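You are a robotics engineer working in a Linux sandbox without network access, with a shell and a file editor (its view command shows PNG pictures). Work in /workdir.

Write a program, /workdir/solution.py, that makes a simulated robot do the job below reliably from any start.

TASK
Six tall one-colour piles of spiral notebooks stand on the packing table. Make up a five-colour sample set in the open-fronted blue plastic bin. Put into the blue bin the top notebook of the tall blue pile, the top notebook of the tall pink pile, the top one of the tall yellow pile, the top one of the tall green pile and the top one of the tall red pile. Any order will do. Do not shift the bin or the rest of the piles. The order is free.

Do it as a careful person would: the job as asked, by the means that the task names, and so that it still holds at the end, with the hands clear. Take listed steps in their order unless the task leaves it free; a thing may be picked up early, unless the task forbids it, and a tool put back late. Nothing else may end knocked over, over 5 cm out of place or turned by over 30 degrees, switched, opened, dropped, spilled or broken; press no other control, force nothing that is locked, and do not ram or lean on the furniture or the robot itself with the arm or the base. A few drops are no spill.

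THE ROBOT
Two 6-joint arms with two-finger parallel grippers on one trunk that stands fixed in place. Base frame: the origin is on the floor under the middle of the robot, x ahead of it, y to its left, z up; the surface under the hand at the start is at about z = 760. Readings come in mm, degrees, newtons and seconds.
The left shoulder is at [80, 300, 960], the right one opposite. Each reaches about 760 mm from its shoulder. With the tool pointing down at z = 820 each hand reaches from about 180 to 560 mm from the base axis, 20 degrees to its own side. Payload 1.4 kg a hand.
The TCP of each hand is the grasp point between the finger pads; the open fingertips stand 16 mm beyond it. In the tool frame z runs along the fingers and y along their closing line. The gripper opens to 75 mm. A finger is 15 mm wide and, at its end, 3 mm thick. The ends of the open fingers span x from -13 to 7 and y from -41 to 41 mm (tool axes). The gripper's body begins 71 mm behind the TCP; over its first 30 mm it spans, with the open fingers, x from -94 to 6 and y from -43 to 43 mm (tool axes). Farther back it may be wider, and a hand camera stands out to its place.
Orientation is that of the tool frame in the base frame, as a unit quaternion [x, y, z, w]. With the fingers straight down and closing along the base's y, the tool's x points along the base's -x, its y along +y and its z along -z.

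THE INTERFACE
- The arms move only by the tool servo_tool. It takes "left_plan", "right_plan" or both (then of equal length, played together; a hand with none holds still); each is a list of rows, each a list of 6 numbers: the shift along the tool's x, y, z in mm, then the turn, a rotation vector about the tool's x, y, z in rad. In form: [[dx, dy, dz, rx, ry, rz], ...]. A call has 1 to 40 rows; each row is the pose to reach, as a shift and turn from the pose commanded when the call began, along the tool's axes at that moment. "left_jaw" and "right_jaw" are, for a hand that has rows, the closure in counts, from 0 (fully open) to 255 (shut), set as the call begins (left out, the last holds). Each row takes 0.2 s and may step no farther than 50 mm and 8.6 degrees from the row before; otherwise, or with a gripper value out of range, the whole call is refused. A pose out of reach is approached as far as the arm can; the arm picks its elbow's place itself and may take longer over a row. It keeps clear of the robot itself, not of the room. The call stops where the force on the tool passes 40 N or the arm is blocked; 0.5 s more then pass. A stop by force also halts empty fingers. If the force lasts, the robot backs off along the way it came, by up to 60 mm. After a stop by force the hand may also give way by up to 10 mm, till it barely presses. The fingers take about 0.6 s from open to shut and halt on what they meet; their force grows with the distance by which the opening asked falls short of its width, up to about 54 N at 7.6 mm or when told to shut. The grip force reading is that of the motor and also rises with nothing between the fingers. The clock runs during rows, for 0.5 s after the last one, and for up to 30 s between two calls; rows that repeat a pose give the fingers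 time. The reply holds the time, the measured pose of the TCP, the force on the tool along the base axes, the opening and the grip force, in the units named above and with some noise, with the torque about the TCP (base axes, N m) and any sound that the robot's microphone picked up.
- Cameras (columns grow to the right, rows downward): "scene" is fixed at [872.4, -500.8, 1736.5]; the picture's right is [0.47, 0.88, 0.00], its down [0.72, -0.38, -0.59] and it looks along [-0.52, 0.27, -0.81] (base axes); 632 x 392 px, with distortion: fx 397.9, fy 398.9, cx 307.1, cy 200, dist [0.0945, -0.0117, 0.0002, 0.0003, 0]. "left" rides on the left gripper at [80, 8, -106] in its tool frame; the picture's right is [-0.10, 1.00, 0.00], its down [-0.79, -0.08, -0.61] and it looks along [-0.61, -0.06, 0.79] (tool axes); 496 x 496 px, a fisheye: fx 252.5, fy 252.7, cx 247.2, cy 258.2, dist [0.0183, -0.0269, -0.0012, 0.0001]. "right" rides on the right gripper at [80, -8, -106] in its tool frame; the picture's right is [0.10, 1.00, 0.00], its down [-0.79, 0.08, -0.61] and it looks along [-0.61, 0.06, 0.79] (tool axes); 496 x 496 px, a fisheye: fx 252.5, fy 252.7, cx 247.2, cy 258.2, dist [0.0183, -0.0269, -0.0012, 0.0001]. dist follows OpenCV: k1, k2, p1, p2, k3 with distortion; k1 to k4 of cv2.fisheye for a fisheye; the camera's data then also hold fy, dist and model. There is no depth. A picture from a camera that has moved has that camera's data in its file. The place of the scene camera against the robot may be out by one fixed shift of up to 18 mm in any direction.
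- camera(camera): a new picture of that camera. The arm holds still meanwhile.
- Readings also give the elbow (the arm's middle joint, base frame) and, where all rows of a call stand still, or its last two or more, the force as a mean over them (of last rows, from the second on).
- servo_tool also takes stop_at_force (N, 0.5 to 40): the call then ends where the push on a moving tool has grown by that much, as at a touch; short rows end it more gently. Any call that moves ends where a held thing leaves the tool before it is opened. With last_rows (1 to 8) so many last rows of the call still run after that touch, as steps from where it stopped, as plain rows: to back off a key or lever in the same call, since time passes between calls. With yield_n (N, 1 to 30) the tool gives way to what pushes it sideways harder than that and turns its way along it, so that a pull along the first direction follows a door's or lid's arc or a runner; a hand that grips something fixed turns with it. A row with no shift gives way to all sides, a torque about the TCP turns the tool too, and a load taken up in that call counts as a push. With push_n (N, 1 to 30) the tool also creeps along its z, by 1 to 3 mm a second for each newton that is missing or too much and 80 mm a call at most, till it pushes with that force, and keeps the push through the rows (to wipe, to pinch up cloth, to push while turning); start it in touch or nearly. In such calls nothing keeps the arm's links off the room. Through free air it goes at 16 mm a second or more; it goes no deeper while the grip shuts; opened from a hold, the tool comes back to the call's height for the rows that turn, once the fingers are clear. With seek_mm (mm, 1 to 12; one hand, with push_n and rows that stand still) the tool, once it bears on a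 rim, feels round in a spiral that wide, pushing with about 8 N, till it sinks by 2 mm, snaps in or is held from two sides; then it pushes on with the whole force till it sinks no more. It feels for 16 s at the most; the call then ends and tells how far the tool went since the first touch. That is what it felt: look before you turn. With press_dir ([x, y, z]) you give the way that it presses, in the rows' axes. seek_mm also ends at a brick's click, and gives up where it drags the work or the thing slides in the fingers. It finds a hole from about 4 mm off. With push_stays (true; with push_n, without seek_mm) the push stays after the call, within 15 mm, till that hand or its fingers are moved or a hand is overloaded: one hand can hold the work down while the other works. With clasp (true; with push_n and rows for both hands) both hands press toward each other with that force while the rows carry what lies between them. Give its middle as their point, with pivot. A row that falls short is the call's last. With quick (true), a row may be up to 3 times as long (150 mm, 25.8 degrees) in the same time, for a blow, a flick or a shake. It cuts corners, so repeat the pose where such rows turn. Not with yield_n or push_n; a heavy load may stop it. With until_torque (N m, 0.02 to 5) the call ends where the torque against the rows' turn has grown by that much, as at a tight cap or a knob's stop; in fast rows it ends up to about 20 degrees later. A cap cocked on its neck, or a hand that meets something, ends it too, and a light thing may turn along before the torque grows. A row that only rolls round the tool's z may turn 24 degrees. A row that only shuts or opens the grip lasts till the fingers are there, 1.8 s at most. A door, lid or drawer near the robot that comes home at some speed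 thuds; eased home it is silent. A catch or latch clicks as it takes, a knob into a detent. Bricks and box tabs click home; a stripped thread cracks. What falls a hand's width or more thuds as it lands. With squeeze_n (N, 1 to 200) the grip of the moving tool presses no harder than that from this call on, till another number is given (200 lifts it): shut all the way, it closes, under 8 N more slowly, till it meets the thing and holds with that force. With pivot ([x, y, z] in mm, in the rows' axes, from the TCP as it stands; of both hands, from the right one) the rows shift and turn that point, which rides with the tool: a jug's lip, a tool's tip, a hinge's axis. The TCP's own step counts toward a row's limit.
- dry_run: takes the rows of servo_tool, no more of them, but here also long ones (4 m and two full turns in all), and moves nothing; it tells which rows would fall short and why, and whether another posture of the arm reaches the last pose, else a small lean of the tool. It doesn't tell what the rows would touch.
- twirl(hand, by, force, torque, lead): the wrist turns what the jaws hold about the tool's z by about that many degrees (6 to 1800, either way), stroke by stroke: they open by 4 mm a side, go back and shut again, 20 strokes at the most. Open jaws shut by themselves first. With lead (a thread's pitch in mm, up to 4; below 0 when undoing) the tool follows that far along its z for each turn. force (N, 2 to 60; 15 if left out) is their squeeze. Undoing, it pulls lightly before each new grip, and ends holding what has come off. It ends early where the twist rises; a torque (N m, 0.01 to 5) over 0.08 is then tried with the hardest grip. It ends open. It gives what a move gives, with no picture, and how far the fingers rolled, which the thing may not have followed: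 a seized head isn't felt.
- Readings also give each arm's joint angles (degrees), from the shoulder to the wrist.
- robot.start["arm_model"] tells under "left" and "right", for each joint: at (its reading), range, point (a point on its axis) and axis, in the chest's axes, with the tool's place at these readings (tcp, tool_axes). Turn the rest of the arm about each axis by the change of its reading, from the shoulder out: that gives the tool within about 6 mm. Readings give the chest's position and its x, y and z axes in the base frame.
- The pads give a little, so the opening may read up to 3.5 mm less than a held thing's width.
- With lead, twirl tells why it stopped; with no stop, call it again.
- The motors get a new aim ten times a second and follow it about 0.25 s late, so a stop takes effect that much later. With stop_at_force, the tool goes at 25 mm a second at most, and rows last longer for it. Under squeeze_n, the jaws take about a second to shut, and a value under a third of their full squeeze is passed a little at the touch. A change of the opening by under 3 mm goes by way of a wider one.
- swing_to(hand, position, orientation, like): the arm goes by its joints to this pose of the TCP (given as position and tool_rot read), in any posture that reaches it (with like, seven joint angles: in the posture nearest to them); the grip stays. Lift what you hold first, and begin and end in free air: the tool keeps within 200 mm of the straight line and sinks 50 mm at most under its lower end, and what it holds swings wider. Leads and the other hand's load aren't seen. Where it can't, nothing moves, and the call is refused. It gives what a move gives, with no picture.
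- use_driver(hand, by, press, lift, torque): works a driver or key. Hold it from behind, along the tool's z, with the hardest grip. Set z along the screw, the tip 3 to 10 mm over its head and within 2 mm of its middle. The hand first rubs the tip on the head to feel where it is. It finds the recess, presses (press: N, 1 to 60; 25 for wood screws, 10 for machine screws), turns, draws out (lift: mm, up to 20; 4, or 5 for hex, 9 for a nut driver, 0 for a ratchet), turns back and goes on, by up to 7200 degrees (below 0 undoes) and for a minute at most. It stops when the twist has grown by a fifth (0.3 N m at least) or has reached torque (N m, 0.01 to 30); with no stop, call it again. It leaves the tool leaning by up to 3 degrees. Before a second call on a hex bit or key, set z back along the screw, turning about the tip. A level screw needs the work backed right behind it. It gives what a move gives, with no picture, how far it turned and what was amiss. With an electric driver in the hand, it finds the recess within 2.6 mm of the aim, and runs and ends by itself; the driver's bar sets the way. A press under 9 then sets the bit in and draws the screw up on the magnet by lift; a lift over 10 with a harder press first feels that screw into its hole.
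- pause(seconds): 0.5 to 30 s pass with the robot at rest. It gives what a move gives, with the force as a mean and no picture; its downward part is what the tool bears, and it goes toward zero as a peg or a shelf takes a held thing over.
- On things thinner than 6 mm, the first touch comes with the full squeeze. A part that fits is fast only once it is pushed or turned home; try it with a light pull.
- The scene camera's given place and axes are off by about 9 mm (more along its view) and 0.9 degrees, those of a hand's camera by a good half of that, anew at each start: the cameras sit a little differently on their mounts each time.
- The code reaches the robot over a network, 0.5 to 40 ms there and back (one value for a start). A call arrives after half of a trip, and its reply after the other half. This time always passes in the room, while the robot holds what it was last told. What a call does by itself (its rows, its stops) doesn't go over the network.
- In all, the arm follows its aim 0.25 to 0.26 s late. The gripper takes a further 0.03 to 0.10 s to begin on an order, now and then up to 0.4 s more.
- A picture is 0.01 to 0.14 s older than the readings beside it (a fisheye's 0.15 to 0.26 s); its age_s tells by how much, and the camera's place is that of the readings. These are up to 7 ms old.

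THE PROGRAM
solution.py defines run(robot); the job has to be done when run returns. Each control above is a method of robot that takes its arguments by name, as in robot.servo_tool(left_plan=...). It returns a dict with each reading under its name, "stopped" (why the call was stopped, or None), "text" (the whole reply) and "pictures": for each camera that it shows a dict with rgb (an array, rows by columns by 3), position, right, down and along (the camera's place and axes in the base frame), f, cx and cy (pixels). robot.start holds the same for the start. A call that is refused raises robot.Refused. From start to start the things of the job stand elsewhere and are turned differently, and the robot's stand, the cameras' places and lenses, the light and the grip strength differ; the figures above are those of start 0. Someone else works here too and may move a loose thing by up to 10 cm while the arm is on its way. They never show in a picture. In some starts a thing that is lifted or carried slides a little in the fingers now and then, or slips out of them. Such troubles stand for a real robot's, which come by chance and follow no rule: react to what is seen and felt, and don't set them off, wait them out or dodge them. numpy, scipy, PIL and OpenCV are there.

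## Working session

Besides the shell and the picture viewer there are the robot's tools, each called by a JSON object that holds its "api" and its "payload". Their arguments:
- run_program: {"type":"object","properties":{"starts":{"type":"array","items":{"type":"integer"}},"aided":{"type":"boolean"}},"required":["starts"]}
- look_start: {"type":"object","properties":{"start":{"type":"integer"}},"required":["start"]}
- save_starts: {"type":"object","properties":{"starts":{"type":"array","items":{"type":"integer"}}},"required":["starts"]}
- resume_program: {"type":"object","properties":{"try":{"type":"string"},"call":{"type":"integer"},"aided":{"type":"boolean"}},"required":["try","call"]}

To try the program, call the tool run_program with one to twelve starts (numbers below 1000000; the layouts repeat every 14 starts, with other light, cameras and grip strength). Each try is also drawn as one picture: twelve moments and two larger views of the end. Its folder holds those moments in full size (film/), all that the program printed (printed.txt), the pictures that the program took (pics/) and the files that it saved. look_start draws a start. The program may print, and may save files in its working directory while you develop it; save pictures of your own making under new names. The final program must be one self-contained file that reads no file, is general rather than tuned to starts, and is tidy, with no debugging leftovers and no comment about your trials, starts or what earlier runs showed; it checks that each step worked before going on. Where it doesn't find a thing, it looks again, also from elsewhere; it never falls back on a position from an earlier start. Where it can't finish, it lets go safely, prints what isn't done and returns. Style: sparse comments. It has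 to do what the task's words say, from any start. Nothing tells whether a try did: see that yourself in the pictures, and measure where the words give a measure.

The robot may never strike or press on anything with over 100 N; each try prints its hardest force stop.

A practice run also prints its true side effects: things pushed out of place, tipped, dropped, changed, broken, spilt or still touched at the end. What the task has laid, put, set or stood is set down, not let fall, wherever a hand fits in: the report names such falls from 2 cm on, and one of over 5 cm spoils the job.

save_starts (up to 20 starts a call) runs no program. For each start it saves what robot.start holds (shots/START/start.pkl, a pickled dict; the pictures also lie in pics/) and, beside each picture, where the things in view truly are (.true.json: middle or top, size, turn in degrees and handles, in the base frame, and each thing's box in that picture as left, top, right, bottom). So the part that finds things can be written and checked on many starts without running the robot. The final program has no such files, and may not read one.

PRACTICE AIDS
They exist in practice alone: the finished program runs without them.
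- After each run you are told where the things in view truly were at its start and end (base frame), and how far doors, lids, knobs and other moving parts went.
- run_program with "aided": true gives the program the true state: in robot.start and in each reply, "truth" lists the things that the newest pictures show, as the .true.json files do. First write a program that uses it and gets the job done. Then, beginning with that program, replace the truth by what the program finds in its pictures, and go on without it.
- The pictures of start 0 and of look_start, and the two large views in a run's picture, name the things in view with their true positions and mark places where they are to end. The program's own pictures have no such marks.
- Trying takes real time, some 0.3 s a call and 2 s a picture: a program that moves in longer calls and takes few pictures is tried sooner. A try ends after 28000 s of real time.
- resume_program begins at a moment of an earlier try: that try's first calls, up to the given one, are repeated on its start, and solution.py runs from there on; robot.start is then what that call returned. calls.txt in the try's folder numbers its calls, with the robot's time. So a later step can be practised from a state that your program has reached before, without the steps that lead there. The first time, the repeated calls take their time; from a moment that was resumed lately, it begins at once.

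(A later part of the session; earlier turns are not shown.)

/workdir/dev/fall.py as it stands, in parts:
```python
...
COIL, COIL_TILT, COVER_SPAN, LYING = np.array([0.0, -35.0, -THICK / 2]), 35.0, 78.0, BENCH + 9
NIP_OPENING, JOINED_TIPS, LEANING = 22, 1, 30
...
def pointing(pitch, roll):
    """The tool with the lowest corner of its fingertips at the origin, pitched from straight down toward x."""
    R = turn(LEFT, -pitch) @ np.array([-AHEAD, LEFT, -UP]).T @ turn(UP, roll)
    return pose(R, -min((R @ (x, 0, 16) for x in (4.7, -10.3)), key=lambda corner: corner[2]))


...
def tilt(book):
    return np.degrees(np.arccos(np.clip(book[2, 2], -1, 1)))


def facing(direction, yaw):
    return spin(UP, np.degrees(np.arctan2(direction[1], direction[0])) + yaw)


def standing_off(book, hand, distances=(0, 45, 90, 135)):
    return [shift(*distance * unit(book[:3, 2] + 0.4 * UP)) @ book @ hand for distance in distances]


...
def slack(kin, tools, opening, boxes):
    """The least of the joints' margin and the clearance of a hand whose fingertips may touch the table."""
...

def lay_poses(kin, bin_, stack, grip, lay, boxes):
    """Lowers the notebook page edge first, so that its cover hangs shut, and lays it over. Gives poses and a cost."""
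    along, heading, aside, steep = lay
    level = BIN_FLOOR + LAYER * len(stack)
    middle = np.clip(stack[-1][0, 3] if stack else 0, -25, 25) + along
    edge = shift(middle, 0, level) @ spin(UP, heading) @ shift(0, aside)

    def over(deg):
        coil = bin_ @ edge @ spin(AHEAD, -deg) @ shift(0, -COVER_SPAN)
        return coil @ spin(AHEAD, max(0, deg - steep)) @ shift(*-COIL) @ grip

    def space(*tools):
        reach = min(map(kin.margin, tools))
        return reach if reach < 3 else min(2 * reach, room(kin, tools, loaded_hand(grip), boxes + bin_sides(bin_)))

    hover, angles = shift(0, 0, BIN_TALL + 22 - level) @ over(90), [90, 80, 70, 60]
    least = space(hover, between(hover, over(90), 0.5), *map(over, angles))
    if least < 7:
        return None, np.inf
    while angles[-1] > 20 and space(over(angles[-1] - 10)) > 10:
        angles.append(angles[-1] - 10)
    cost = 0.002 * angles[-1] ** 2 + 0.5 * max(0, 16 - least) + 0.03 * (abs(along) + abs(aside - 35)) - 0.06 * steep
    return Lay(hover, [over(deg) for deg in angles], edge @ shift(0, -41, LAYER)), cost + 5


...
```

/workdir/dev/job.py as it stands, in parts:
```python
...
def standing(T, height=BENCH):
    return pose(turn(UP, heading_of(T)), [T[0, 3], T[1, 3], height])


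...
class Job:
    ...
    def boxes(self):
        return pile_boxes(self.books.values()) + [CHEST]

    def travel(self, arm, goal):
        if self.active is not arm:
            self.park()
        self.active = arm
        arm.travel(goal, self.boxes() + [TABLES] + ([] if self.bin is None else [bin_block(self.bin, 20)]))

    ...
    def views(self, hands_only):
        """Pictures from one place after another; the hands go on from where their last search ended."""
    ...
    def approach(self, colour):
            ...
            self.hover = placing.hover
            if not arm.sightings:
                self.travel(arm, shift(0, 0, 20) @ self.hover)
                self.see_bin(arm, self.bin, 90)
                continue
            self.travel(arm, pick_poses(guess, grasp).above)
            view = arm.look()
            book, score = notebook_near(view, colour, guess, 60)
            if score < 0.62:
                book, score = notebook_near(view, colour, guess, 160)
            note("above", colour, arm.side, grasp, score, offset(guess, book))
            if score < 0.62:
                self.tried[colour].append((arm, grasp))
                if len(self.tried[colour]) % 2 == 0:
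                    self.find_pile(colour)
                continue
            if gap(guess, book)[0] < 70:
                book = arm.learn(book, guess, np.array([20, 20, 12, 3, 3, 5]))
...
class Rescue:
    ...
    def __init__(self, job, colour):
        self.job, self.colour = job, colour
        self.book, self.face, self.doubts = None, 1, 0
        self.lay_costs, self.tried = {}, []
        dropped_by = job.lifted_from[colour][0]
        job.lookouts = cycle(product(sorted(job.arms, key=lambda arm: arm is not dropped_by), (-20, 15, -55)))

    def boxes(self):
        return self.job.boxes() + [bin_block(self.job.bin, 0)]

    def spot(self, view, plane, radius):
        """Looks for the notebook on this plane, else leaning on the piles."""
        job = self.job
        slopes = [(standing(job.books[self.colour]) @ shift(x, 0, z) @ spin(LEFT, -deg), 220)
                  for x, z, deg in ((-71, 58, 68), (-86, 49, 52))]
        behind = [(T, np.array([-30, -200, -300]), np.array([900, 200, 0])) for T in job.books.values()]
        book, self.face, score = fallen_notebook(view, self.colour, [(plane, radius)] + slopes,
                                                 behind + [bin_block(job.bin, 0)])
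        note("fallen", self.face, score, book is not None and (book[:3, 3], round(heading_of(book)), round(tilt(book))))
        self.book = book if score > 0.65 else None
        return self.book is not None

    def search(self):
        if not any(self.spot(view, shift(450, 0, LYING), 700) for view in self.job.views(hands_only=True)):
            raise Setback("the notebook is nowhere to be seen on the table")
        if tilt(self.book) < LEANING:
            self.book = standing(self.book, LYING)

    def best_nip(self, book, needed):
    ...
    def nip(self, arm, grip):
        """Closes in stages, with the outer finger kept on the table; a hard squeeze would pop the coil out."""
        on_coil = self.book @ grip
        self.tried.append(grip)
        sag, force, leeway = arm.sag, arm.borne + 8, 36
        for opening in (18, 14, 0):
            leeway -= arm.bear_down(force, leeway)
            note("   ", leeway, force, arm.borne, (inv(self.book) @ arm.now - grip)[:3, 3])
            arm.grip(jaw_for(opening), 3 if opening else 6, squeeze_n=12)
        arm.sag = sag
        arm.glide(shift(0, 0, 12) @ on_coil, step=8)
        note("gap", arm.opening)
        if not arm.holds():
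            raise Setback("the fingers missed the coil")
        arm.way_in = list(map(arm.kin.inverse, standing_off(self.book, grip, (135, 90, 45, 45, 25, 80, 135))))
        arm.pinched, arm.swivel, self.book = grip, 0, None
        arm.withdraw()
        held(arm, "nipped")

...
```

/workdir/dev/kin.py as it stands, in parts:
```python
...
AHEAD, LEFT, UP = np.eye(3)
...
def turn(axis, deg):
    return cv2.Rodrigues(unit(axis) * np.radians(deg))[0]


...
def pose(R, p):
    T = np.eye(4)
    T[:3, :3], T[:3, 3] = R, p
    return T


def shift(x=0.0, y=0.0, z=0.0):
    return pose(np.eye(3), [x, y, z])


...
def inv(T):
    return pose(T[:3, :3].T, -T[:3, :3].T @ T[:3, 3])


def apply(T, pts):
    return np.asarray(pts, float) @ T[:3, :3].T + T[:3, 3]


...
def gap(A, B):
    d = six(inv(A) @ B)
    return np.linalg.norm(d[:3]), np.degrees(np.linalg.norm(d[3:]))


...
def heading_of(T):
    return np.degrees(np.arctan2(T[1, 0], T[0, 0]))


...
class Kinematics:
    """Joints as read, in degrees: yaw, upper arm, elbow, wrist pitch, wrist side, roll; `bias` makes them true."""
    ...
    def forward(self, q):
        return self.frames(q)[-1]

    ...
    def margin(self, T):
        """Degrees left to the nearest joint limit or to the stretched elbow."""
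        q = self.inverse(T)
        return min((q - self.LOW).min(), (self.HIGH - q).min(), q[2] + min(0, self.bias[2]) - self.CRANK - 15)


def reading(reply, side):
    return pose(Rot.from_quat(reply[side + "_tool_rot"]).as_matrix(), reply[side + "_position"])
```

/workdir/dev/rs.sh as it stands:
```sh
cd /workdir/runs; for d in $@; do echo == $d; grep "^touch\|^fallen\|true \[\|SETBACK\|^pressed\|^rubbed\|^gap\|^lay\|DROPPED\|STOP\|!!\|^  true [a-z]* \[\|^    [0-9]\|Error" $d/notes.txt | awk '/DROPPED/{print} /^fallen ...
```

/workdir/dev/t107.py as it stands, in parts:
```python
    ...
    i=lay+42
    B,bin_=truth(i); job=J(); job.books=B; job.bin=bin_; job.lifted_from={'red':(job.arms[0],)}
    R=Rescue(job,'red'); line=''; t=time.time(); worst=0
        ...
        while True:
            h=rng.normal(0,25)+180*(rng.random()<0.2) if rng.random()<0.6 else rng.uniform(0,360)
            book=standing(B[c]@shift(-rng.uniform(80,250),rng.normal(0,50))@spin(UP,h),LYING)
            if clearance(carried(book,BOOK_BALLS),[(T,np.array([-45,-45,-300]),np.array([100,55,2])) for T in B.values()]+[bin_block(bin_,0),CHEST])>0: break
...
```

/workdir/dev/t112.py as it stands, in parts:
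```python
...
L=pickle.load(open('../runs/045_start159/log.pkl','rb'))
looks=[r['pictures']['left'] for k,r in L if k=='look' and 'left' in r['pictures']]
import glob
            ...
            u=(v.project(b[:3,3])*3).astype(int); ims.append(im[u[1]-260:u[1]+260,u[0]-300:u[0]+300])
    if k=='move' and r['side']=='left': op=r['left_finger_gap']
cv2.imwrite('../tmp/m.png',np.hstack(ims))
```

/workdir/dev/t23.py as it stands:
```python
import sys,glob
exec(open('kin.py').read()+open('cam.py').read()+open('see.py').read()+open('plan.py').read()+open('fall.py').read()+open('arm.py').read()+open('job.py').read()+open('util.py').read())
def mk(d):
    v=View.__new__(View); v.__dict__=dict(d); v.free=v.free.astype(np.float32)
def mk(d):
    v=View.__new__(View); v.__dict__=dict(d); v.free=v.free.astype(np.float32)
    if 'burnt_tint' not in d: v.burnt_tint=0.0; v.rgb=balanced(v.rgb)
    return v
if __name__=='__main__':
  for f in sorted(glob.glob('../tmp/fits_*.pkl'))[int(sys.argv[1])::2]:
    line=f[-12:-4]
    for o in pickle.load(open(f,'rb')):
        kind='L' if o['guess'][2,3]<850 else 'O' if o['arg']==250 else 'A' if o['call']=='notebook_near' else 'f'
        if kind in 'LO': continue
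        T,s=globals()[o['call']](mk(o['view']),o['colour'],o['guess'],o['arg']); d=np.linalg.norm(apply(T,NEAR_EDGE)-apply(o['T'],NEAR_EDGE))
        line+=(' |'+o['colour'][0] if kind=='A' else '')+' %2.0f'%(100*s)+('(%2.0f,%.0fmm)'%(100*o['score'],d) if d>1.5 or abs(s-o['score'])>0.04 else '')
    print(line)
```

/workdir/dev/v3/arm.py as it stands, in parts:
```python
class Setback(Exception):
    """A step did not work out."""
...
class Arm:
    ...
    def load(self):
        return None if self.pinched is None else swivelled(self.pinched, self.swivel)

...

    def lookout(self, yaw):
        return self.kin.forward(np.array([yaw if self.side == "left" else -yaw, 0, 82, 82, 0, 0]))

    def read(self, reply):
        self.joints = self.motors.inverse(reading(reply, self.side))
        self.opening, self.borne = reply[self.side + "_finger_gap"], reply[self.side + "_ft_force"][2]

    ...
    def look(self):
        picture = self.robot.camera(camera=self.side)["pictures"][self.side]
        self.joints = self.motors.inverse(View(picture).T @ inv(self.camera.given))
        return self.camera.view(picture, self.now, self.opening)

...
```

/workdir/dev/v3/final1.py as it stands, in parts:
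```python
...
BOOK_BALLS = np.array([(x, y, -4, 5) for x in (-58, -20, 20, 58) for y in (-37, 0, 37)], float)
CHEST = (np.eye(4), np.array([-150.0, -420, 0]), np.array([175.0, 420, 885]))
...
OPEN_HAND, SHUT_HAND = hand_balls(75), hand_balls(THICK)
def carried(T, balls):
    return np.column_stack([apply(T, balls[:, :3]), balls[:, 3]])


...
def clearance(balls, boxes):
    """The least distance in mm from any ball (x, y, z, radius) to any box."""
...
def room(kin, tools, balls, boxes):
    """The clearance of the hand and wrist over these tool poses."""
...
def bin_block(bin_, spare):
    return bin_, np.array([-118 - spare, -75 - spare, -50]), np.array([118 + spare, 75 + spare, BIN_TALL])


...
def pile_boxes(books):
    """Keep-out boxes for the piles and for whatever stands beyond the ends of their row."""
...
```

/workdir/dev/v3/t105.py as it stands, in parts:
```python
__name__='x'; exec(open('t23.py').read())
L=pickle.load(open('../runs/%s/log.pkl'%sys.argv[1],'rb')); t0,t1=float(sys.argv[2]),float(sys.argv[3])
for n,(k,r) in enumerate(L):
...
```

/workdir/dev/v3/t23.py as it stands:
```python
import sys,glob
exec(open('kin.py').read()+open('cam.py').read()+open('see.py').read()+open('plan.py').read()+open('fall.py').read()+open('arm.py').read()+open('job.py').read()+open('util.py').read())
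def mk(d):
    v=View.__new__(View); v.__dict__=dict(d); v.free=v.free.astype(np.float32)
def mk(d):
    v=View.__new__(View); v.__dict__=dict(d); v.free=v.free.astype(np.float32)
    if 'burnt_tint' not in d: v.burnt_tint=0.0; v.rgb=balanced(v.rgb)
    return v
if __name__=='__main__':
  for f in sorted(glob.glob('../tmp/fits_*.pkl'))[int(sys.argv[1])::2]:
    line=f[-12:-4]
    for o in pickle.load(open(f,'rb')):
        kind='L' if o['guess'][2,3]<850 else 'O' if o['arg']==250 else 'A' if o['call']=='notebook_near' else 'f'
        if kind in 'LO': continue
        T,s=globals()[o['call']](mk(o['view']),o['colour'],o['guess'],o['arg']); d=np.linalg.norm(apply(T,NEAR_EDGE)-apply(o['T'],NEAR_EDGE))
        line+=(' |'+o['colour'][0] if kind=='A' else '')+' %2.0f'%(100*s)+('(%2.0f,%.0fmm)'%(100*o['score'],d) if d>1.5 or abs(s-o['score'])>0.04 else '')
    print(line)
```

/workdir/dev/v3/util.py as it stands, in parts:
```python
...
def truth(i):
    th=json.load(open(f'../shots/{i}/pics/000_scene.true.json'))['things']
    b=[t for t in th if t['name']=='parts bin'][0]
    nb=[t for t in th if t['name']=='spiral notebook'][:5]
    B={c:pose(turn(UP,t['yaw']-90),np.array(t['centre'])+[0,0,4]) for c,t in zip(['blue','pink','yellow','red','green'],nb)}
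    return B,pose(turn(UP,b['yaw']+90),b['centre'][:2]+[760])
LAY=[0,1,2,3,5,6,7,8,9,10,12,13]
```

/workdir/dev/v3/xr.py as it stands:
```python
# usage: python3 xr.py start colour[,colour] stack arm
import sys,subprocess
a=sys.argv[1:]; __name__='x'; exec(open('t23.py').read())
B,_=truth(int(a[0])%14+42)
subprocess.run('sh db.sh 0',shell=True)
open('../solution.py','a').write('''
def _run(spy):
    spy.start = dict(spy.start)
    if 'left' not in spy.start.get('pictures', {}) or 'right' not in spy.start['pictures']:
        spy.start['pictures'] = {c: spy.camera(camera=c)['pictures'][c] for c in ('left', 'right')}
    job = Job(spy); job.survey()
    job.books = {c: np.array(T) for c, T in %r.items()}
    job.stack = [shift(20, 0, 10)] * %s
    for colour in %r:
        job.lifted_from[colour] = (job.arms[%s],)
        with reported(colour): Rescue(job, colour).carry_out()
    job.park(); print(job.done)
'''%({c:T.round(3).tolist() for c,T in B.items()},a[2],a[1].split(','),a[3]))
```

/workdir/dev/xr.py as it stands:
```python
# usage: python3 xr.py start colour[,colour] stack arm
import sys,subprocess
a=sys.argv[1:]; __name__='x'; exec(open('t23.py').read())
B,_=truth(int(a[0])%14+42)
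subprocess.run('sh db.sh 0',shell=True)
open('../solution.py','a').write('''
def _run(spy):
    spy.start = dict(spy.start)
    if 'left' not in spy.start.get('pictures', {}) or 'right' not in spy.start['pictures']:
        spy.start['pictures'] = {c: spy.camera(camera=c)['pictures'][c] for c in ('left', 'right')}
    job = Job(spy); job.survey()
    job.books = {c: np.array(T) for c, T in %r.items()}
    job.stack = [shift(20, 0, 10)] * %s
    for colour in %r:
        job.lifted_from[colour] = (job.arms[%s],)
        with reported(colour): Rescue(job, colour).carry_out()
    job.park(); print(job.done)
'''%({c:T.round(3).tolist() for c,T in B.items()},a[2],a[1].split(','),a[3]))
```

```bash
cd /workdir/dev; python3 - <<'E'
s=open('arm.py').read()
s=s.replace('''    def lookout(self, yaw):
        return self.kin.forward(np.array([yaw if self.side == "left" else -yaw, 0, 82, 82, 0, 0]))
''','''    def lookout(self, yaw, stretched=False):
        bends = (42, 36, 86) if stretched else (0, 82, 82)
        return self.kin.forward(np.array([yaw if self.side == "left" else -yaw, *bends, 0, 0]))
''')
open('arm.py','w').write(s)
s=open('job.py').read()
s=s.replace('''        dropped_by = job.lifted_from[colour][0]
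        job.lookouts = cycle(product(sorted(job.arms, key=lambda arm: arm is not dropped_by), (-20, 15, -55)))
''','''        arms = sorted(job.arms, key=lambda arm: arm is not job.lifted_from[colour][0])
        self.lookouts = cycle(product(arms, (False, True), (-20, 15, -55)))
''')
s=s.replace('''        if not any(self.spot(view, shift(450, 0, LYING), 700) for view in self.job.views(hands_only=True)):
            raise Setback("the notebook is nowhere to be seen on the table")
        if tilt(self.book) < LEANING:
            self.book = standing(self.book, LYING)
''','''        for arm, stretched, yaw in islice(self.lookouts, 12):
            self.job.travel(arm, arm.lookout(yaw, stretched))
            if self.spot(arm.look(), shift(450, 0, LYING), 700):
                self.book = standing(self.book, LYING) if tilt(self.book) < LEANING else self.book
                return
        raise Setback("the notebook is nowhere to be seen on the table")
''')
s=s.replace("np.array([-30, -200, -300]), np.array([900, 200, 0])) for T in job.books.values()]","np.array([-30, -900, -300]), np.array([900, 900, 0])) for T in job.books.values()]")
s=s.replace('''            if score < 0.62:
                raise Setback("lost sight of the fallen notebook")''','''            if score < 0.5 or max(gap(book, self.book)) > 20:
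                raise Setback("lost sight of the fallen notebook")''')
open('job.py','w').write(s)
__name__='x'; exec(open('t23.py').read())
k=Kinematics('left'); T=k.forward(np.array((0,42,36,86,0,0))); print(T[:3,3],apply(T,[80,8,-106]),T[:3,2],carried(T,OPEN_HAND)[:,2].min(),k.margin(T))
E
python3 xr.py 159 pink,blue,red 2 0
```

```text
[ 507.7  300.  1022.8] [ 401.5  308.  1102.7] [ 0.3  0.  -1. ] 1009.237336527341 2.0
```

{"api": "resume_program", "payload": {"try": "026_start159", "call": 145, "aided": true}}

```text
start 159: the program ran to its end; ended at 665 s after 156 calls; force stops 0; side effects: blue notebook was dropped, not set down; pink notebook was dropped, not set down; spiral notebook was let fall 21 cm into its place; spiral notebook was let fall 20 cm into its place; picture: runs/046_start159/film.png
truly, at the start (base frame, mm): spiral notebook middle [765.0, -25.0, 906.0], turned 90.0 degrees; parts bin middle [434.0, 160.0, 822.0], turned -89.0 degrees; spiral notebook middle [770.0, 78.0, 906.0], turned 90.0 degrees; spiral notebook middle [765.0, 192.0, 896.0], turned 90.0 degrees; spiral notebook middle [769.0, 422.0, 924.0], turned 90.0 degrees; spiral notebook middle [764.0, 312.0, 916.0], turned 90.0 degrees; far ear of the mailer box flap middle [622.0, -249.0, 826.0], turned to 0.0 degrees (shut 95.0, open 0.0); mailer box flap middle [731.0, -245.0, 826.0], turned to 0.1 degrees (shut 100.0, open 0.0); exercise book middle [738.0, -357.0, 832.0], turned -70.0 degrees; wrapped exercise book pack middle [746.0, -332.0, 854.0], turned -68.0 degrees; notebook cover middle [764.0, 317.0, 919.0], turned to -0.0 degrees (shut 0.0, open 185.0); mailer box lid middle [746.0, -401.0, 826.0], turned to -0.0 degrees (shut 0.0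, open 170.0); mailer box middle [746.0, -398.0, 792.0], turned 95.0 degrees; notebook cover middle [765.0, 196.0, 900.0], turned to -0.0 degrees (shut 0.0, open 185.0); notebook cover middle [782.0, 323.0, 900.0], turned to -0.0 degrees (shut 0.0, open 185.0); spiral notebook middle [782.0, 328.0, 896.0], turned -90.0 degrees
truly, at the end (base frame, mm): spiral notebook middle [662.0, 114.0, 765.0], turned 91.0 degrees; parts bin middle [434.0, 160.0, 822.0], turned -89.0 degrees; spiral notebook middle [651.0, 160.0, 772.0], turned 86.0 degrees; spiral notebook middle [478.0, 169.0, 769.0], turned 89.0 degrees; spiral notebook middle [452.0, 188.0, 787.0], turned -89.0 degrees; spiral notebook middle [476.0, 176.0, 779.0], turned 90.0 degrees; notebook cover middle [452.0, 183.0, 792.0], turned to -0.0 degrees (shut 0.0, open 185.0); notebook cover middle [476.0, 181.0, 783.0], turned to -0.0 degrees (shut 0.0, open 185.0); far ear of the mailer box flap middle [622.0, -249.0, 826.0], turned to 0.0 degrees (shut 95.0, open 0.0); notebook cover middle [478.0, 174.0, 773.0], turned to -0.0 degrees (shut 0.0, open 185.0)
truly, parts that move: far ear of the mailer box flap turns from 95 (shut) to 0 (open) degrees: 0 at the start, 0 to 0 on the way, 0 at the end; mailer box flap turns from 100 (shut) to 0 (open) degrees: 0.1 at the start, 0.1 to 0.1 on the way, 0.1 at the end; notebook cover turns from 0 (shut) to 185 (open) degrees: -0 at the start, -0 to -0 on the way, -0 at the end; mailer box lid turns from 0 (shut) to 170 (open) degrees: -0 at the start, -0 to -0 on the way, -0 at the end; notebook cover turns from 0 (shut) to 185 (open) degrees: -0 at the start, -0 to -0 on the way, -0 at the end; notebook cover turns from 0 (shut) to 185 (open) degrees: -0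 at the start, -0 to -0 on the way, -0 at the end; notebook cover turns from 0 (shut) to 185 (open) degrees: -0 at the start, -0 to -0 on the way, -0 at the end; notebook cover turns from 0 (shut) to 185 (open) degrees: -0 at the start, -0 to -0 on the way, -0 at the end
pink: the notebook is nowhere to be seen on the table
blue: the notebook is nowhere to be seen on the table
red: the left arm stopped in row 10 (left hand): the held thing left the tool; the commanded pose is now the measured one
['red']
```

```bash
cd /workdir/dev; N=200 sh rs.sh $(ls ../runs | tail -1) | awk '!/^ true \[\(/ || $0!=p; /^ true \[\(/{p=$0}'
```

```text
== 046_start159
fallen 1 0.00 False
 true [([662.0, 114.0, 765.0], 91.0, 179), ([651.0, 160.0, 772.0], 86.0, 170), ([630.0, 429.0, 765.0], 103.0, 179)]
fallen 1 0.00 False
fallen 1 0.00 False
fallen -1 0.43 (([673.2, 190.1, 770.4]), -95, 22)
fallen 1 0.00 False
fallen 1 0.00 False
fallen 1 0.00 False
fallen 1 0.00 False
fallen 1 0.00 False
fallen -1 0.65 (([681.2, 202.5, 741. ]), 151, 19)
fallen 1 0.00 False
fallen 1 0.00 False
SETBACK pink the notebook is nowhere to be seen on the table
fallen 1 0.00 False
fallen 1 0.00 False
fallen 1 0.00 False
fallen 1 0.00 False
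fallen 1 0.00 False
fallen 1 0.00 False
fallen 1 0.00 False
fallen 1 0.00 False
fallen 1 0.00 False
fallen 1 0.00 False
fallen 1 0.00 False
fallen 1 0.00 False
SETBACK blue the notebook is nowhere to be seen on the table
fallen -1 0.95 (([633.4, 432.5, 783.4]), 13, 1)
touch ('left', 1, ([ 0.5, 0. , -0.9]), ([-8.6, 58.5, 0. , 0. , 0. , 0. ]))
touch ('left', 1, ([ 0.5, 0. , -0.9]), ([-8.6, 58.5, 0. , 0. , 0. , 0. ]))
fallen -1 0.89 (([621.7, 452.3, 757.8]), 16, 4)
touch ('left', 22, ([ 0.6, 0.5, -0.7]), False)
fallen -1 0.89 (([622.5, 446. , 768.2]), 15, 1)
 0 5.90 4.70 [ 5.5 -1.5 1.6]
 0 5.90 2.90 [ 7.4 -2.4 0.7]
 0 5.90 4.20 [ 9. -1.3 -0.2]
gap 11.60
lay 5 290.20 58.52
!! 584.00 heard thud, thud, thud
!! STOP 584.00 stopped in row 10 (left hand): the held thing left the tool; the commanded pose is now the measured one
SETBACK red the left arm stopped in row 10 (left hand): the held thing left the tool; the commanded pose is now the measured one
fallen 1 0.84 (([538. , 386.7, 769.4]), -170, 3)
 true [([662.0, 114.0, 765.0], 91.0, 179), ([651.0, 160.0, 772.0], 86.0, 170), ([547.0, 365.0, 765.0], -82.0, 1)]
touch ('left', 22, ([-0.6, 0.5, -0.7]), False)
fallen 1 0.77 (([539.6, 384.3, 765.7]), -170, 5)
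 6 10.00 10.30 [-0.1 0.9 -1.3]
 2 10.00 10.20 [-0.8 -0.2 -2.5]
 0 10.00 9.60 [-2.6 -0.7 -4.1]
gap 11.60
lay 5 278.53 54.25
lay 5 47.64 1.93
 true hover [447.0, 140.0, 956.0] 61 [917.0, 996.0] [ 17.7 -37.2 24.7]
 true laid [452.0, 183.0, 820.0] 54 [783.0, 857.0] [ 14.2 -41.5 28.1]
```

```bash
cd /workdir/dev; cat > t113.py <<'E'
__name__='x'; exec(open('t23.py').read())
ims=[]
for run in sys.argv[1:]:
    L=pickle.load(open('../runs/%s/log.pkl'%run,'rb'))
    for n,(k,r) in enumerate(L):
        if k=='move' and r['order'].get('squeeze_n') and r['order'].get(r['side']+'_jaw')==255:
            s=r['side']; j=n
            while L[j][0]!='look': j+=1
            nxt=L[j+1][1]
            im=L[j][1]['pictures'][s]['rgb'][130:330,150:350,::-1]
            im=cv2.resize(np.ascontiguousarray(im),None,fx=2,fy=2,interpolation=cv2.INTER_CUBIC)
            cv2.putText(im,run[:3]+(' LOST' if nxt['stopped'] else ' ok'),(5,25),0,0.8,(0,255,0),2); ims.append(im)
            tool=reading(L[j-1][1],s)
            print(run,[L[i][1][s+'_finger_gap'] for i in range(n,j)],nxt[s+'_finger_gap'],[ (u['tilt'],apply(inv(tool),u['centre'])) for u in L[j][1].get('truth',[]) if u['name']=='spiral notebook' and np.linalg.norm(apply(inv(tool),u['centre']))<70], bool(nxt['stopped']), len(nxt['order'][s+'_plan']))
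while len(ims)%4: ims.append(0*ims[0])
cv2.imwrite('../tmp/m.png',np.vstack([np.hstack(ims[i:i+4]) for i in range(0,len(ims),4)]))
E
python3 t113.py 040_start1 041_start2 043_start2 044_start2 045_start159 046_start159
```

```text
Traceback (most recent call last):
  File "/workdir/dev/t113.py", line 14, in <module>
    print(run,[L[i][1][s+'_finger_gap'] for i in range(n,j)],nxt[s+'_finger_gap'],[ (u['tilt'],apply(inv(tool),u['centre'])) for u in L[j][1].get('truth',[]) if u['name']=='spiral notebook' and np.linalg.norm(apply(inv(tool),u['centre']))<70], bool(nxt['stopped']), len(nxt['order'][s+'_plan']))
                                                             ~~~^^^^^^^^^^^^^^^^^
KeyError: 'right_finger_gap'
```

View /workdir/tmp/m.png

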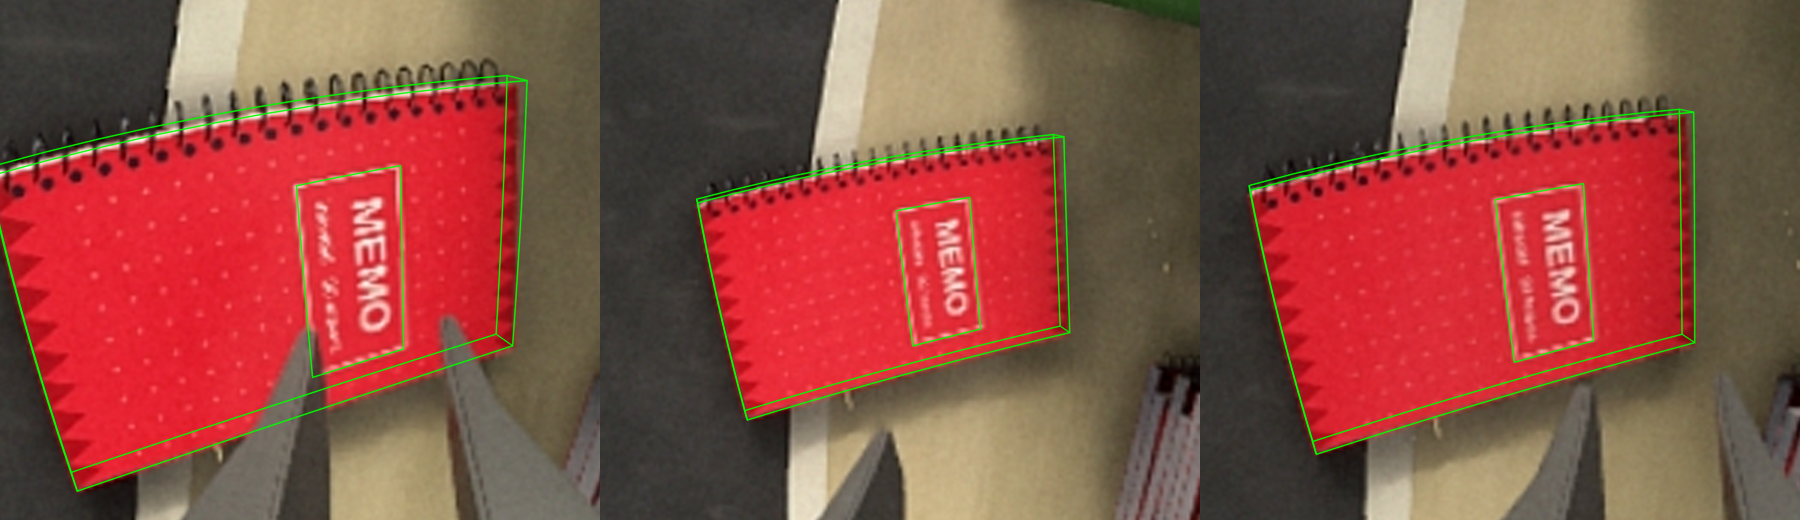

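```bash
cd /workdir/dev; python3 t113.py 041_start2 043_start2 044_start2 045_start159 046_start159 && echo written
```

```text
041_start2 [12.0, 11.0, 11.0] 10.8 [(166, array([ 24.6, -18.8,  44. ]))] False 19
043_start2 [11.8, 11.5, 11.5] 11.5 [(175, array([22.9, 22.7, 36.5]))] False 22
044_start2 [11.5, 11.2, 11.2] 0.0 [(174, array([ 22.6, -20.4,  41.6]))] True 23
045_start159 [11.6, 11.2, 11.2] 0.0 [(175, array([23.8, 23.7, 38.4]))] True 16
046_start159 [11.6, 11.6, 11.6] 0.0 [(176, array([28.2, 23.9, 34.1]))] True 15
046_start159 [11.6, 11.6, 11.6] 11.6 [(6, array([ 17.8, -27.3,  30.9]))] False 17
written
```

View /workdir/tmp/m.png

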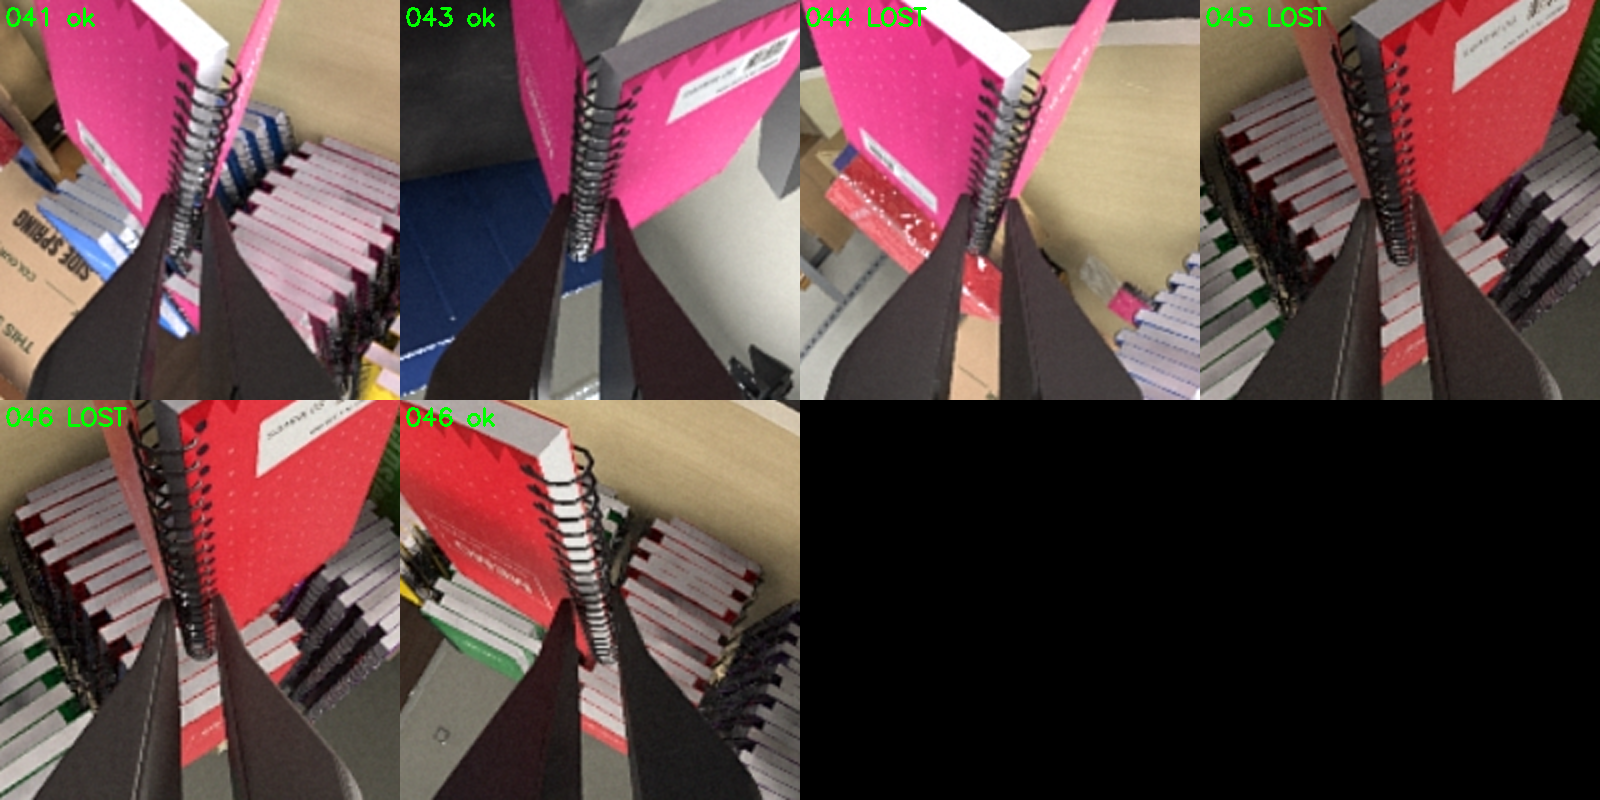

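```bash
cd /workdir/dev; python3 - <<'E'
s=open('arm.py').read()
s=s.replace('''    def lookout(self, yaw, stretched=False):
        bends = (42, 36, 86) if stretched else (0, 82, 82)
        return self.kin.forward(np.array([yaw if self.side == "left" else -yaw, *bends, 0, 0]))
''','''    def lookout(self, yaw):
        return self.kin.forward(np.array([yaw if self.side == "left" else -yaw, 0, 82, 82, 0, 0]))
''')
open('arm.py','w').write(s)
s=open('job.py').read()
s=s.replace('''        self.lookouts = cycle(product(arms, (False, True), (-20, 15, -55)))
''','''        piles = sorted(job.books.values(), key=lambda T: gap(T, job.books[colour]))
        steep = [view_down(arms, apply(standing(T), (-130, 0, 0)), self.boxes()) for T in piles]
        wide = [(arm, arm.lookout(yaw)) for arm, yaw in product(arms, (-20, 15, -55))]
        self.lookouts = cycle(filter(None, steep[:1] + wide + steep[1:]))
''')
s=s.replace('''        for arm, stretched, yaw in islice(self.lookouts, 12):
            self.job.travel(arm, arm.lookout(yaw, stretched))
''','''        for arm, tool in islice(self.lookouts, 11):
            self.job.travel(arm, tool)
''')
open('job.py','w').write(s)
s=open('fall.py').read()
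s=s.replace('''def lay_poses(''','''def view_down(arms, spot, boxes):
    """An arm and a tool pose that look at this spot steeply enough to see it behind the bin."""
    for pitch, arm, roll in product((15, 25, 35), arms, (90, -90)):
        tool = shift(*spot) @ facing(spot - arm.kin.foot, 0) @ pointing(pitch, roll) @ shift(0, 0, -240)
        if min(4 * arm.kin.margin(tool), room(arm.kin, [tool], OPEN_HAND, boxes)) > 30:
            return arm, tool
    return None


def lay_poses(''',1)
open('fall.py','w').write(s)
__name__='x'; exec(open('t23.py').read())
class A:
    def __init__(s,side): s.kin=Kinematics(side); s.side=side
arms=[A('left'),A('right')]
for lay in LAY:
    B,bin_=truth(lay+42); boxes=pile_boxes(B.values())+[CHEST,bin_block(bin_,0)]
    V=[view_down(arms,apply(standing(T),(-130,0,0)),boxes) for T in B.values()]
    print(lay,[v and (v[0].side[0],round(np.degrees(np.arccos(-v[1][2,2])))) for v in V])
E
python3 xr.py 159 pink,blue 2 0
```

```text
0 [('r', 15), ('r', 15), ('r', 15), ('r', 25), ('r', 15)]
1 [('r', 15), ('l', 25), ('l', 25), ('l', 15), ('l', 15)]
2 [('r', 15), ('r', 15), ('r', 15), ('r', 25), ('r', 15)]
3 [('l', 25), ('l', 25), ('l', 15), ('l', 15), ('l', 15)]
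5 [('l', 25), ('l', 25), ('l', 25), ('l', 25), ('l', 25)]
6 [('l', 25), ('l', 25), ('l', 15), ('l', 15), ('l', 15)]
7 [('l', 25), ('l', 25), ('l', 15), ('l', 15), ('l', 15)]
8 [('l', 25), ('l', 25), ('l', 15), ('l', 15), ('l', 15)]
9 [('r', 15), ('l', 25), ('l', 25), ('l', 15), ('l', 15)]
10 [('r', 15), ('r', 15), ('r', 15), ('r', 25), ('r', 15)]
12 [('r', 15), ('l', 25), ('l', 25), ('l', 15), ('l', 15)]
13 [('r', 15), ('r', 15), ('r', 15), ('r', 25), ('r', 25)]
```

{"api": "resume_program", "payload": {"try": "026_start159", "call": 145, "aided": true}}

```text
start 159: the program ran to its end; ended at 509 s after 58 calls; force stops 0; side effects: blue notebook was dropped, not set down; pink notebook was dropped, not set down; red notebook was dropped, not set down; spiral notebook was let fall 21 cm into its place; spiral notebook was let fall 20 cm into its place; spiral notebook was let fall 21 cm into its place; picture: runs/047_start159/film.png
truly, at the start (base frame, mm): spiral notebook middle [765.0, -25.0, 906.0], turned 90.0 degrees; parts bin middle [434.0, 160.0, 822.0], turned -89.0 degrees; spiral notebook middle [770.0, 78.0, 906.0], turned 90.0 degrees; spiral notebook middle [765.0, 192.0, 896.0], turned 90.0 degrees; spiral notebook middle [769.0, 422.0, 924.0], turned 90.0 degrees; spiral notebook middle [764.0, 312.0, 916.0], turned 90.0 degrees; far ear of the mailer box flap middle [622.0, -249.0, 826.0], turned to 0.0 degrees (shut 95.0, open 0.0); mailer box flap middle [731.0, -245.0, 826.0], turned to 0.1 degrees (shut 100.0, open 0.0); exercise book middle [738.0, -357.0, 832.0], turned -70.0 degrees; wrapped exercise book pack middle [746.0, -332.0, 854.0], turned -68.0 degrees; notebook cover middle [764.0, 317.0, 919.0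], turned to -0.0 degrees (shut 0.0, open 185.0); mailer box lid middle [746.0, -401.0, 826.0], turned to -0.0 degrees (shut 0.0, open 170.0); mailer box middle [746.0, -398.0, 792.0], turned 95.0 degrees; notebook cover middle [765.0, 196.0, 900.0], turned to -0.0 degrees (shut 0.0, open 185.0); notebook cover middle [782.0, 323.0, 900.0], turned to -0.0 degrees (shut 0.0, open 185.0); spiral notebook middle [782.0, 328.0, 896.0], turned -90.0 degrees
truly, at the end (base frame, mm): spiral notebook middle [662.0, 114.0, 765.0], turned 91.0 degrees; parts bin middle [434.0, 160.0, 822.0], turned -89.0 degrees; spiral notebook middle [651.0, 160.0, 772.0], turned 86.0 degrees; spiral notebook middle [630.0, 429.0, 765.0], turned 103.0 degrees; notebook cover middle [629.0, 434.0, 761.0], turned to -0.0 degrees (shut 0.0, open 185.0); notebook cover middle [478.0, 186.0, 783.0], turned to -0.0 degrees (shut 0.0, open 185.0); far ear of the mailer box flap middle [622.0, -249.0, 826.0], turned to 0.0 degrees (shut 95.0, open 0.0); notebook cover middle [478.0, 176.0, 773.0], turned to -0.0 degrees (shut 0.0, open 185.0)
truly, parts that move: far ear of the mailer box flap turns from 95 (shut) to 0 (open) degrees: 0 at the start, 0 to 0 on the way, 0 at the end; mailer box flap turns from 100 (shut) to 0 (open) degrees: 0.1 at the start, 0.1 to 0.1 on the way, 0.1 at the end; notebook cover turns from 0 (shut) to 185 (open) degrees: -0 at the start, -0 to -0 on the way, -0 at the end; mailer box lid turns from 0 (shut) to 170 (open) degrees: -0 at the start, -0 to -0 on the way, -0 at the end; notebook cover turns from 0 (shut) to 185 (open) degrees: -0 at the start, -0 to -0 on the way, -0 at the end; notebook cover turns from 0 (shut) to 185 (open) degrees: -0 at the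 start, -0 to -0 on the way, -0 at the end; notebook cover turns from 0 (shut) to 185 (open) degrees: -0 at the start, -0 to -0 on the way, -0 at the end; notebook cover turns from 0 (shut) to 185 (open) degrees: -0 at the start, -0 to -0 on the way, -0 at the end
pink: no hand gets at the fallen notebook
pink: no hand gets at the fallen notebook
pink: no hand gets at the fallen notebook
pink: no hand gets at the fallen notebook
pink: no hand gets at the fallen notebook
pink: no hand gets at the fallen notebook
blue: the notebook is nowhere to be seen on the table
[]
```

```bash
cd /workdir/dev; sed -i 's/| head -/| awk '"'"'!\/^ true \\[\\(\/ || $0!=p; \/^ true \\[\\(\/{p=$0}'"'"' | head -/' rs.sh; N=90 sh rs.sh $(ls ../runs | tail -1)
```

```text
== 047_start159
fallen -1 0.90 (([657.1, 163. , 780.9]), -3, 10)
 true [([662.0, 114.0, 765.0], 91.0, 179), ([651.0, 160.0, 772.0], 86.0, 170), ([630.0, 429.0, 765.0], 103.0, 179)]
touch None
SETBACK pink no hand gets at the fallen notebook
fallen 1 0.00 False
fallen 1 0.00 False
fallen 1 0.00 False
fallen 1 0.00 False
fallen 1 0.39 (([713.5, 206.8, 750.3]), 139, 23)
fallen 1 0.00 False
fallen -1 0.90 (([656.7, 161.6, 784.6]), -4, 11)
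touch None
SETBACK pink no hand gets at the fallen notebook
fallen -1 0.87 (([656.6, 165.9, 778. ]), -3, 9)
touch None
SETBACK pink no hand gets at the fallen notebook
fallen -1 0.90 (([654.2, 168.6, 775.5]), -3, 8)
touch None
SETBACK pink no hand gets at the fallen notebook
fallen -1 0.89 (([653.6, 169.4, 770.3]), -3, 8)
touch None
SETBACK pink no hand gets at the fallen notebook
fallen -1 0.90 (([656.9, 162.3, 781. ]), -4, 10)
touch None
SETBACK pink no hand gets at the fallen notebook
fallen 1 0.00 False
fallen 1 0.00 False
fallen 1 0.00 False
fallen 1 0.00 False
fallen 1 0.00 False
fallen 1 0.00 False
fallen 1 0.00 False
fallen 1 0.00 False
fallen 1 0.00 False
fallen 1 0.00 False
fallen 1 0.00 False
SETBACK blue the notebook is nowhere to be seen on the table
```

```bash
cd /workdir/dev; sed -e 's/h=rng.normal(0,25)+180\*(rng.random()<0.2) if rng.random()<0.6 else rng.uniform(0,360)/h=rng.normal(0,15)+180*(rng.random()<0.2)/' -e 's/shift(-rng.uniform(80,250),rng.normal(0,50))/shift(-rng.uniform(98,145),np.clip(apply(inv(B[c]),bin_[:3,3])[1],-150,150)*rng.random())/' t107.py > t114.py; (python3 t114.py 0 15 > ../tmp/a0 & python3 t114.py 1 15 > ../tmp/a1; wait); cat ../tmp/a0 ../tmp/a1
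```

```text
Traceback (most recent call last):
  File "/workdir/dev/t114.py", line 13, in <module>
    R=Rescue(job,'red'); line=''; t=time.time(); worst=0
  File "<string>", line 1661, in __init__
AttributeError: 'A' object has no attribute 'lookout'
Traceback (most recent call last):
  File "/workdir/dev/t114.py", line 13, in <module>
    R=Rescue(job,'red'); line=''; t=time.time(); worst=0
  File "<string>", line 1661, in __init__
AttributeError: 'A' object has no attribute 'lookout'
```

```bash
cd /workdir/dev; sed -i 's/    def __init__(s,side): s.kin=Kinematics(side)/    lookout=Arm.lookout\n    def __init__(s,side): s.kin=Kinematics(side); s.side=side/' t107.py t114.py; sed -i 's/job.bin=bin_;/job.bin=bin_; job.done=list(B);/' t107.py t114.py; (python3 t114.py 0 15 > ../tmp/a0 & python3 t114.py 1 15 > ../tmp/a1; wait); cat ../tmp/a0 ../tmp/a1
```

```text
Still running in the background as job /tmp/bash_jobs.1000/3c1535c01659 (pid 14264).
```

```bash
cat /workdir/tmp/a0 /workdir/tmp/a1; kill -- -$(cat /tmp/bash_jobs.1000/3c1535c01659/pid)
```

```text
42 16s 7  0 0 2t no0(r 614,-149,178 x-130) no0(g 582,-151,14 x-145) 0 0 0 no0(r 631,-137,-19 x-126) 1 0 1 1 no0(r 614,-131,27 x-143) no0(g 592,-172,1 x-123)
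44 4s 1  0 0 0 no0(r 645,-174,4 x-140) no0(g 639,-178,-20 x-136) 0 0 1 no0(r 639,-183,-170 x-138) 0 1 0 0 no0(r 660,-194,-0 x-115) 2
47 8s 1  no0(b 634,117,-4 x-131) no0(p 626,142,-18 x-144) no0(y 626,164,-8 x-139) 1 2 no0(b 632,104,9 x-133) no0(p 641,137,151 x-129) no0(y 624,174,9 x-141) 1 1 2 no0(p 636,153,-12 x-134) 2 1 1
43 1s 0  0 0 0 0 0 0 1 0 0 0 0 0 0 1 0
45 8s 1  2 no0(p 596,34,10 x-124) no0(y 602,95,9 x-113) 1 1 no0(b 603,30,-1 x-112) no0(p 603,59,-4 x-117) 2 0 1 2 no0(p 597,48,-15 x-123) 1 1 1
48 7s 1  0 1 1 2 no0(g 597,188,22 x-117) 0 1 2 1 2 1 no0(p 590,153,32 x-130) 1 2 2
50 14s 5  1 1 no0(y 590,136,-3 x-125) 0 1 0 2 no0(y 605,141,4 x-110) 1 2 1 0 2 1 2
52 12s 2  1 1 1 1 no0(g 529,-218,16 x-135) 0 1 1 2 3tt 0 1 1 1 2
55 8s 4  0 0 1 no0(r 707,-212,-32 x-119) no0(g 687,-211,12 x-129) 1 0 2 no0(r 700,-191,-17 x-139) 0 1 1 0 no0(r 695,-206,4 x-131) 0
{'0': 27, '1': 33, '2': 15, 'no0': 14, '3': 1}
```

```bash
cd /workdir/dev; cat > t115.py <<'E'
__name__='x'; exec(open('t23.py').read())
rng=np.random.default_rng(0)
K={'l':Kinematics('left'),'r':Kinematics('right')}
cases=[(42,'red',614,-149,178),(42,'green',582,-151,14),(44,'red',645,-174,4),(44,'red',660,-194,0),(47,'blue',634,117,-4),(47,'yellow',626,164,-8),(47,'pink',651,160,-4),(45,'pink',596,34,10),(45,'yellow',602,95,9),(48,'green',597,188,22),(50,'yellow',590,136,-3),(52,'green',529,-218,16),(55,'red',707,-212,-32),(55,'green',687,-211,12)]
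for i,c,x,y,h in cases[int(sys.argv[1])::2]:
    B,bin_=truth(i); all_=pile_boxes([T@shift(10) for T in B.values()])+[CHEST,bin_block(bin_,0)]
    book=pose(turn(UP,heading_of(B[c])+h),[x,y,LYING]); out=[]
    for s,k in K.items():
        if np.linalg.norm(book[:2,3]-k.foot[:2])>760: continue
        def f(v):
            hand=inv(book)@shift(*apply(book,(v[0],v[1],0)))@facing(book[:3,3]-k.foot,v[2])@pointing(v[3],v[4])
            return slack(k,standing_off(book,hand),1,all_)
        lo,hi=np.array([-50,-28,-90,-10,-135]),np.array([50,33,90,60,135])
        V=rng.uniform(lo,hi,(2500,5)); sc=np.array([f(v) for v in V]); v=V[sc.argmax()]; b=sc.max()
        for _ in range(500):
            w=np.clip(v+rng.normal(0,1,5)*[6,6,8,3,10],lo,hi); t=f(w)
            if t>b: v,b=w,t
        out.append('%s %.0f %s'%(s,b,v.round().astype(int)))
    print(i,c,x,y,h,'gap to bin %.0f'%clearance(carried(book,BOOK_BALLS),[bin_block(bin_,0)]),' | '.join(out),flush=True)
E
timeout 200 python3 t115.py 0 & timeout 200 python3 t115.py 1; wait
```

```text
42 red 614 -149 178 gap to bin 44 l -0 [ 43  21 -34  56 -84] | r 46 [44 29 29 40 17]
42 green 582 -151 14 gap to bin 15 l -0 [44 13 11 60 83] | r 52 [-29 -26  28  40  11]
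44 red 660 -194 0 gap to bin 54 r 49 [-29 -21  24  38  -3]
44 red 645 -174 4 gap to bin 27 l -0 [-49   1   7  49  91] | r 47 [ 14 -16  10  43 -15]
47 yellow 626 164 -8 gap to bin 6 l 19 [ 42 -17 -40  47  18] | r -0 [-14 -20   4  53  38]
47 blue 634 117 -4 gap to bin 15 l 21 [ 45  33 -25  46  19] | r 37 [-31 -28  27  60  78]
45 pink 596 34 10 gap to bin 0 l 9 [ 38   0  24  33 -65] | r 26 [-24 -28  39  45   1]
47 pink 651 160 -4 gap to bin 33 l 23 [ 15  32 -34  45  15] | r -0 [-45  -8  11  50 128]
48 green 597 188 22 gap to bin 4 l 30 [ 18 -27  30  26 130] | r -0 [ 0 -4 -5 48 91]
45 yellow 602 95 9 gap to bin 3 l 41 [-36  33 -35  46 -30] | r -0 [ 25  10 -28  48  45]
50 yellow 590 136 -3 gap to bin 6 l 33 [ -4  33 -34  45  -4] | r 18 [-43 -28  31  52  34]
52 green 529 -218 16 gap to bin 11 l -0 [  3   4  47  57 -62] | r 34 [ -4 -25  33  45   1]
55 red 707 -212 -32 gap to bin 50 r 43 [ 17 -28  13  44 -20]
55 green 687 -211 12 gap to bin 40 r 43 [ 11 -28  13  44 -22]
```

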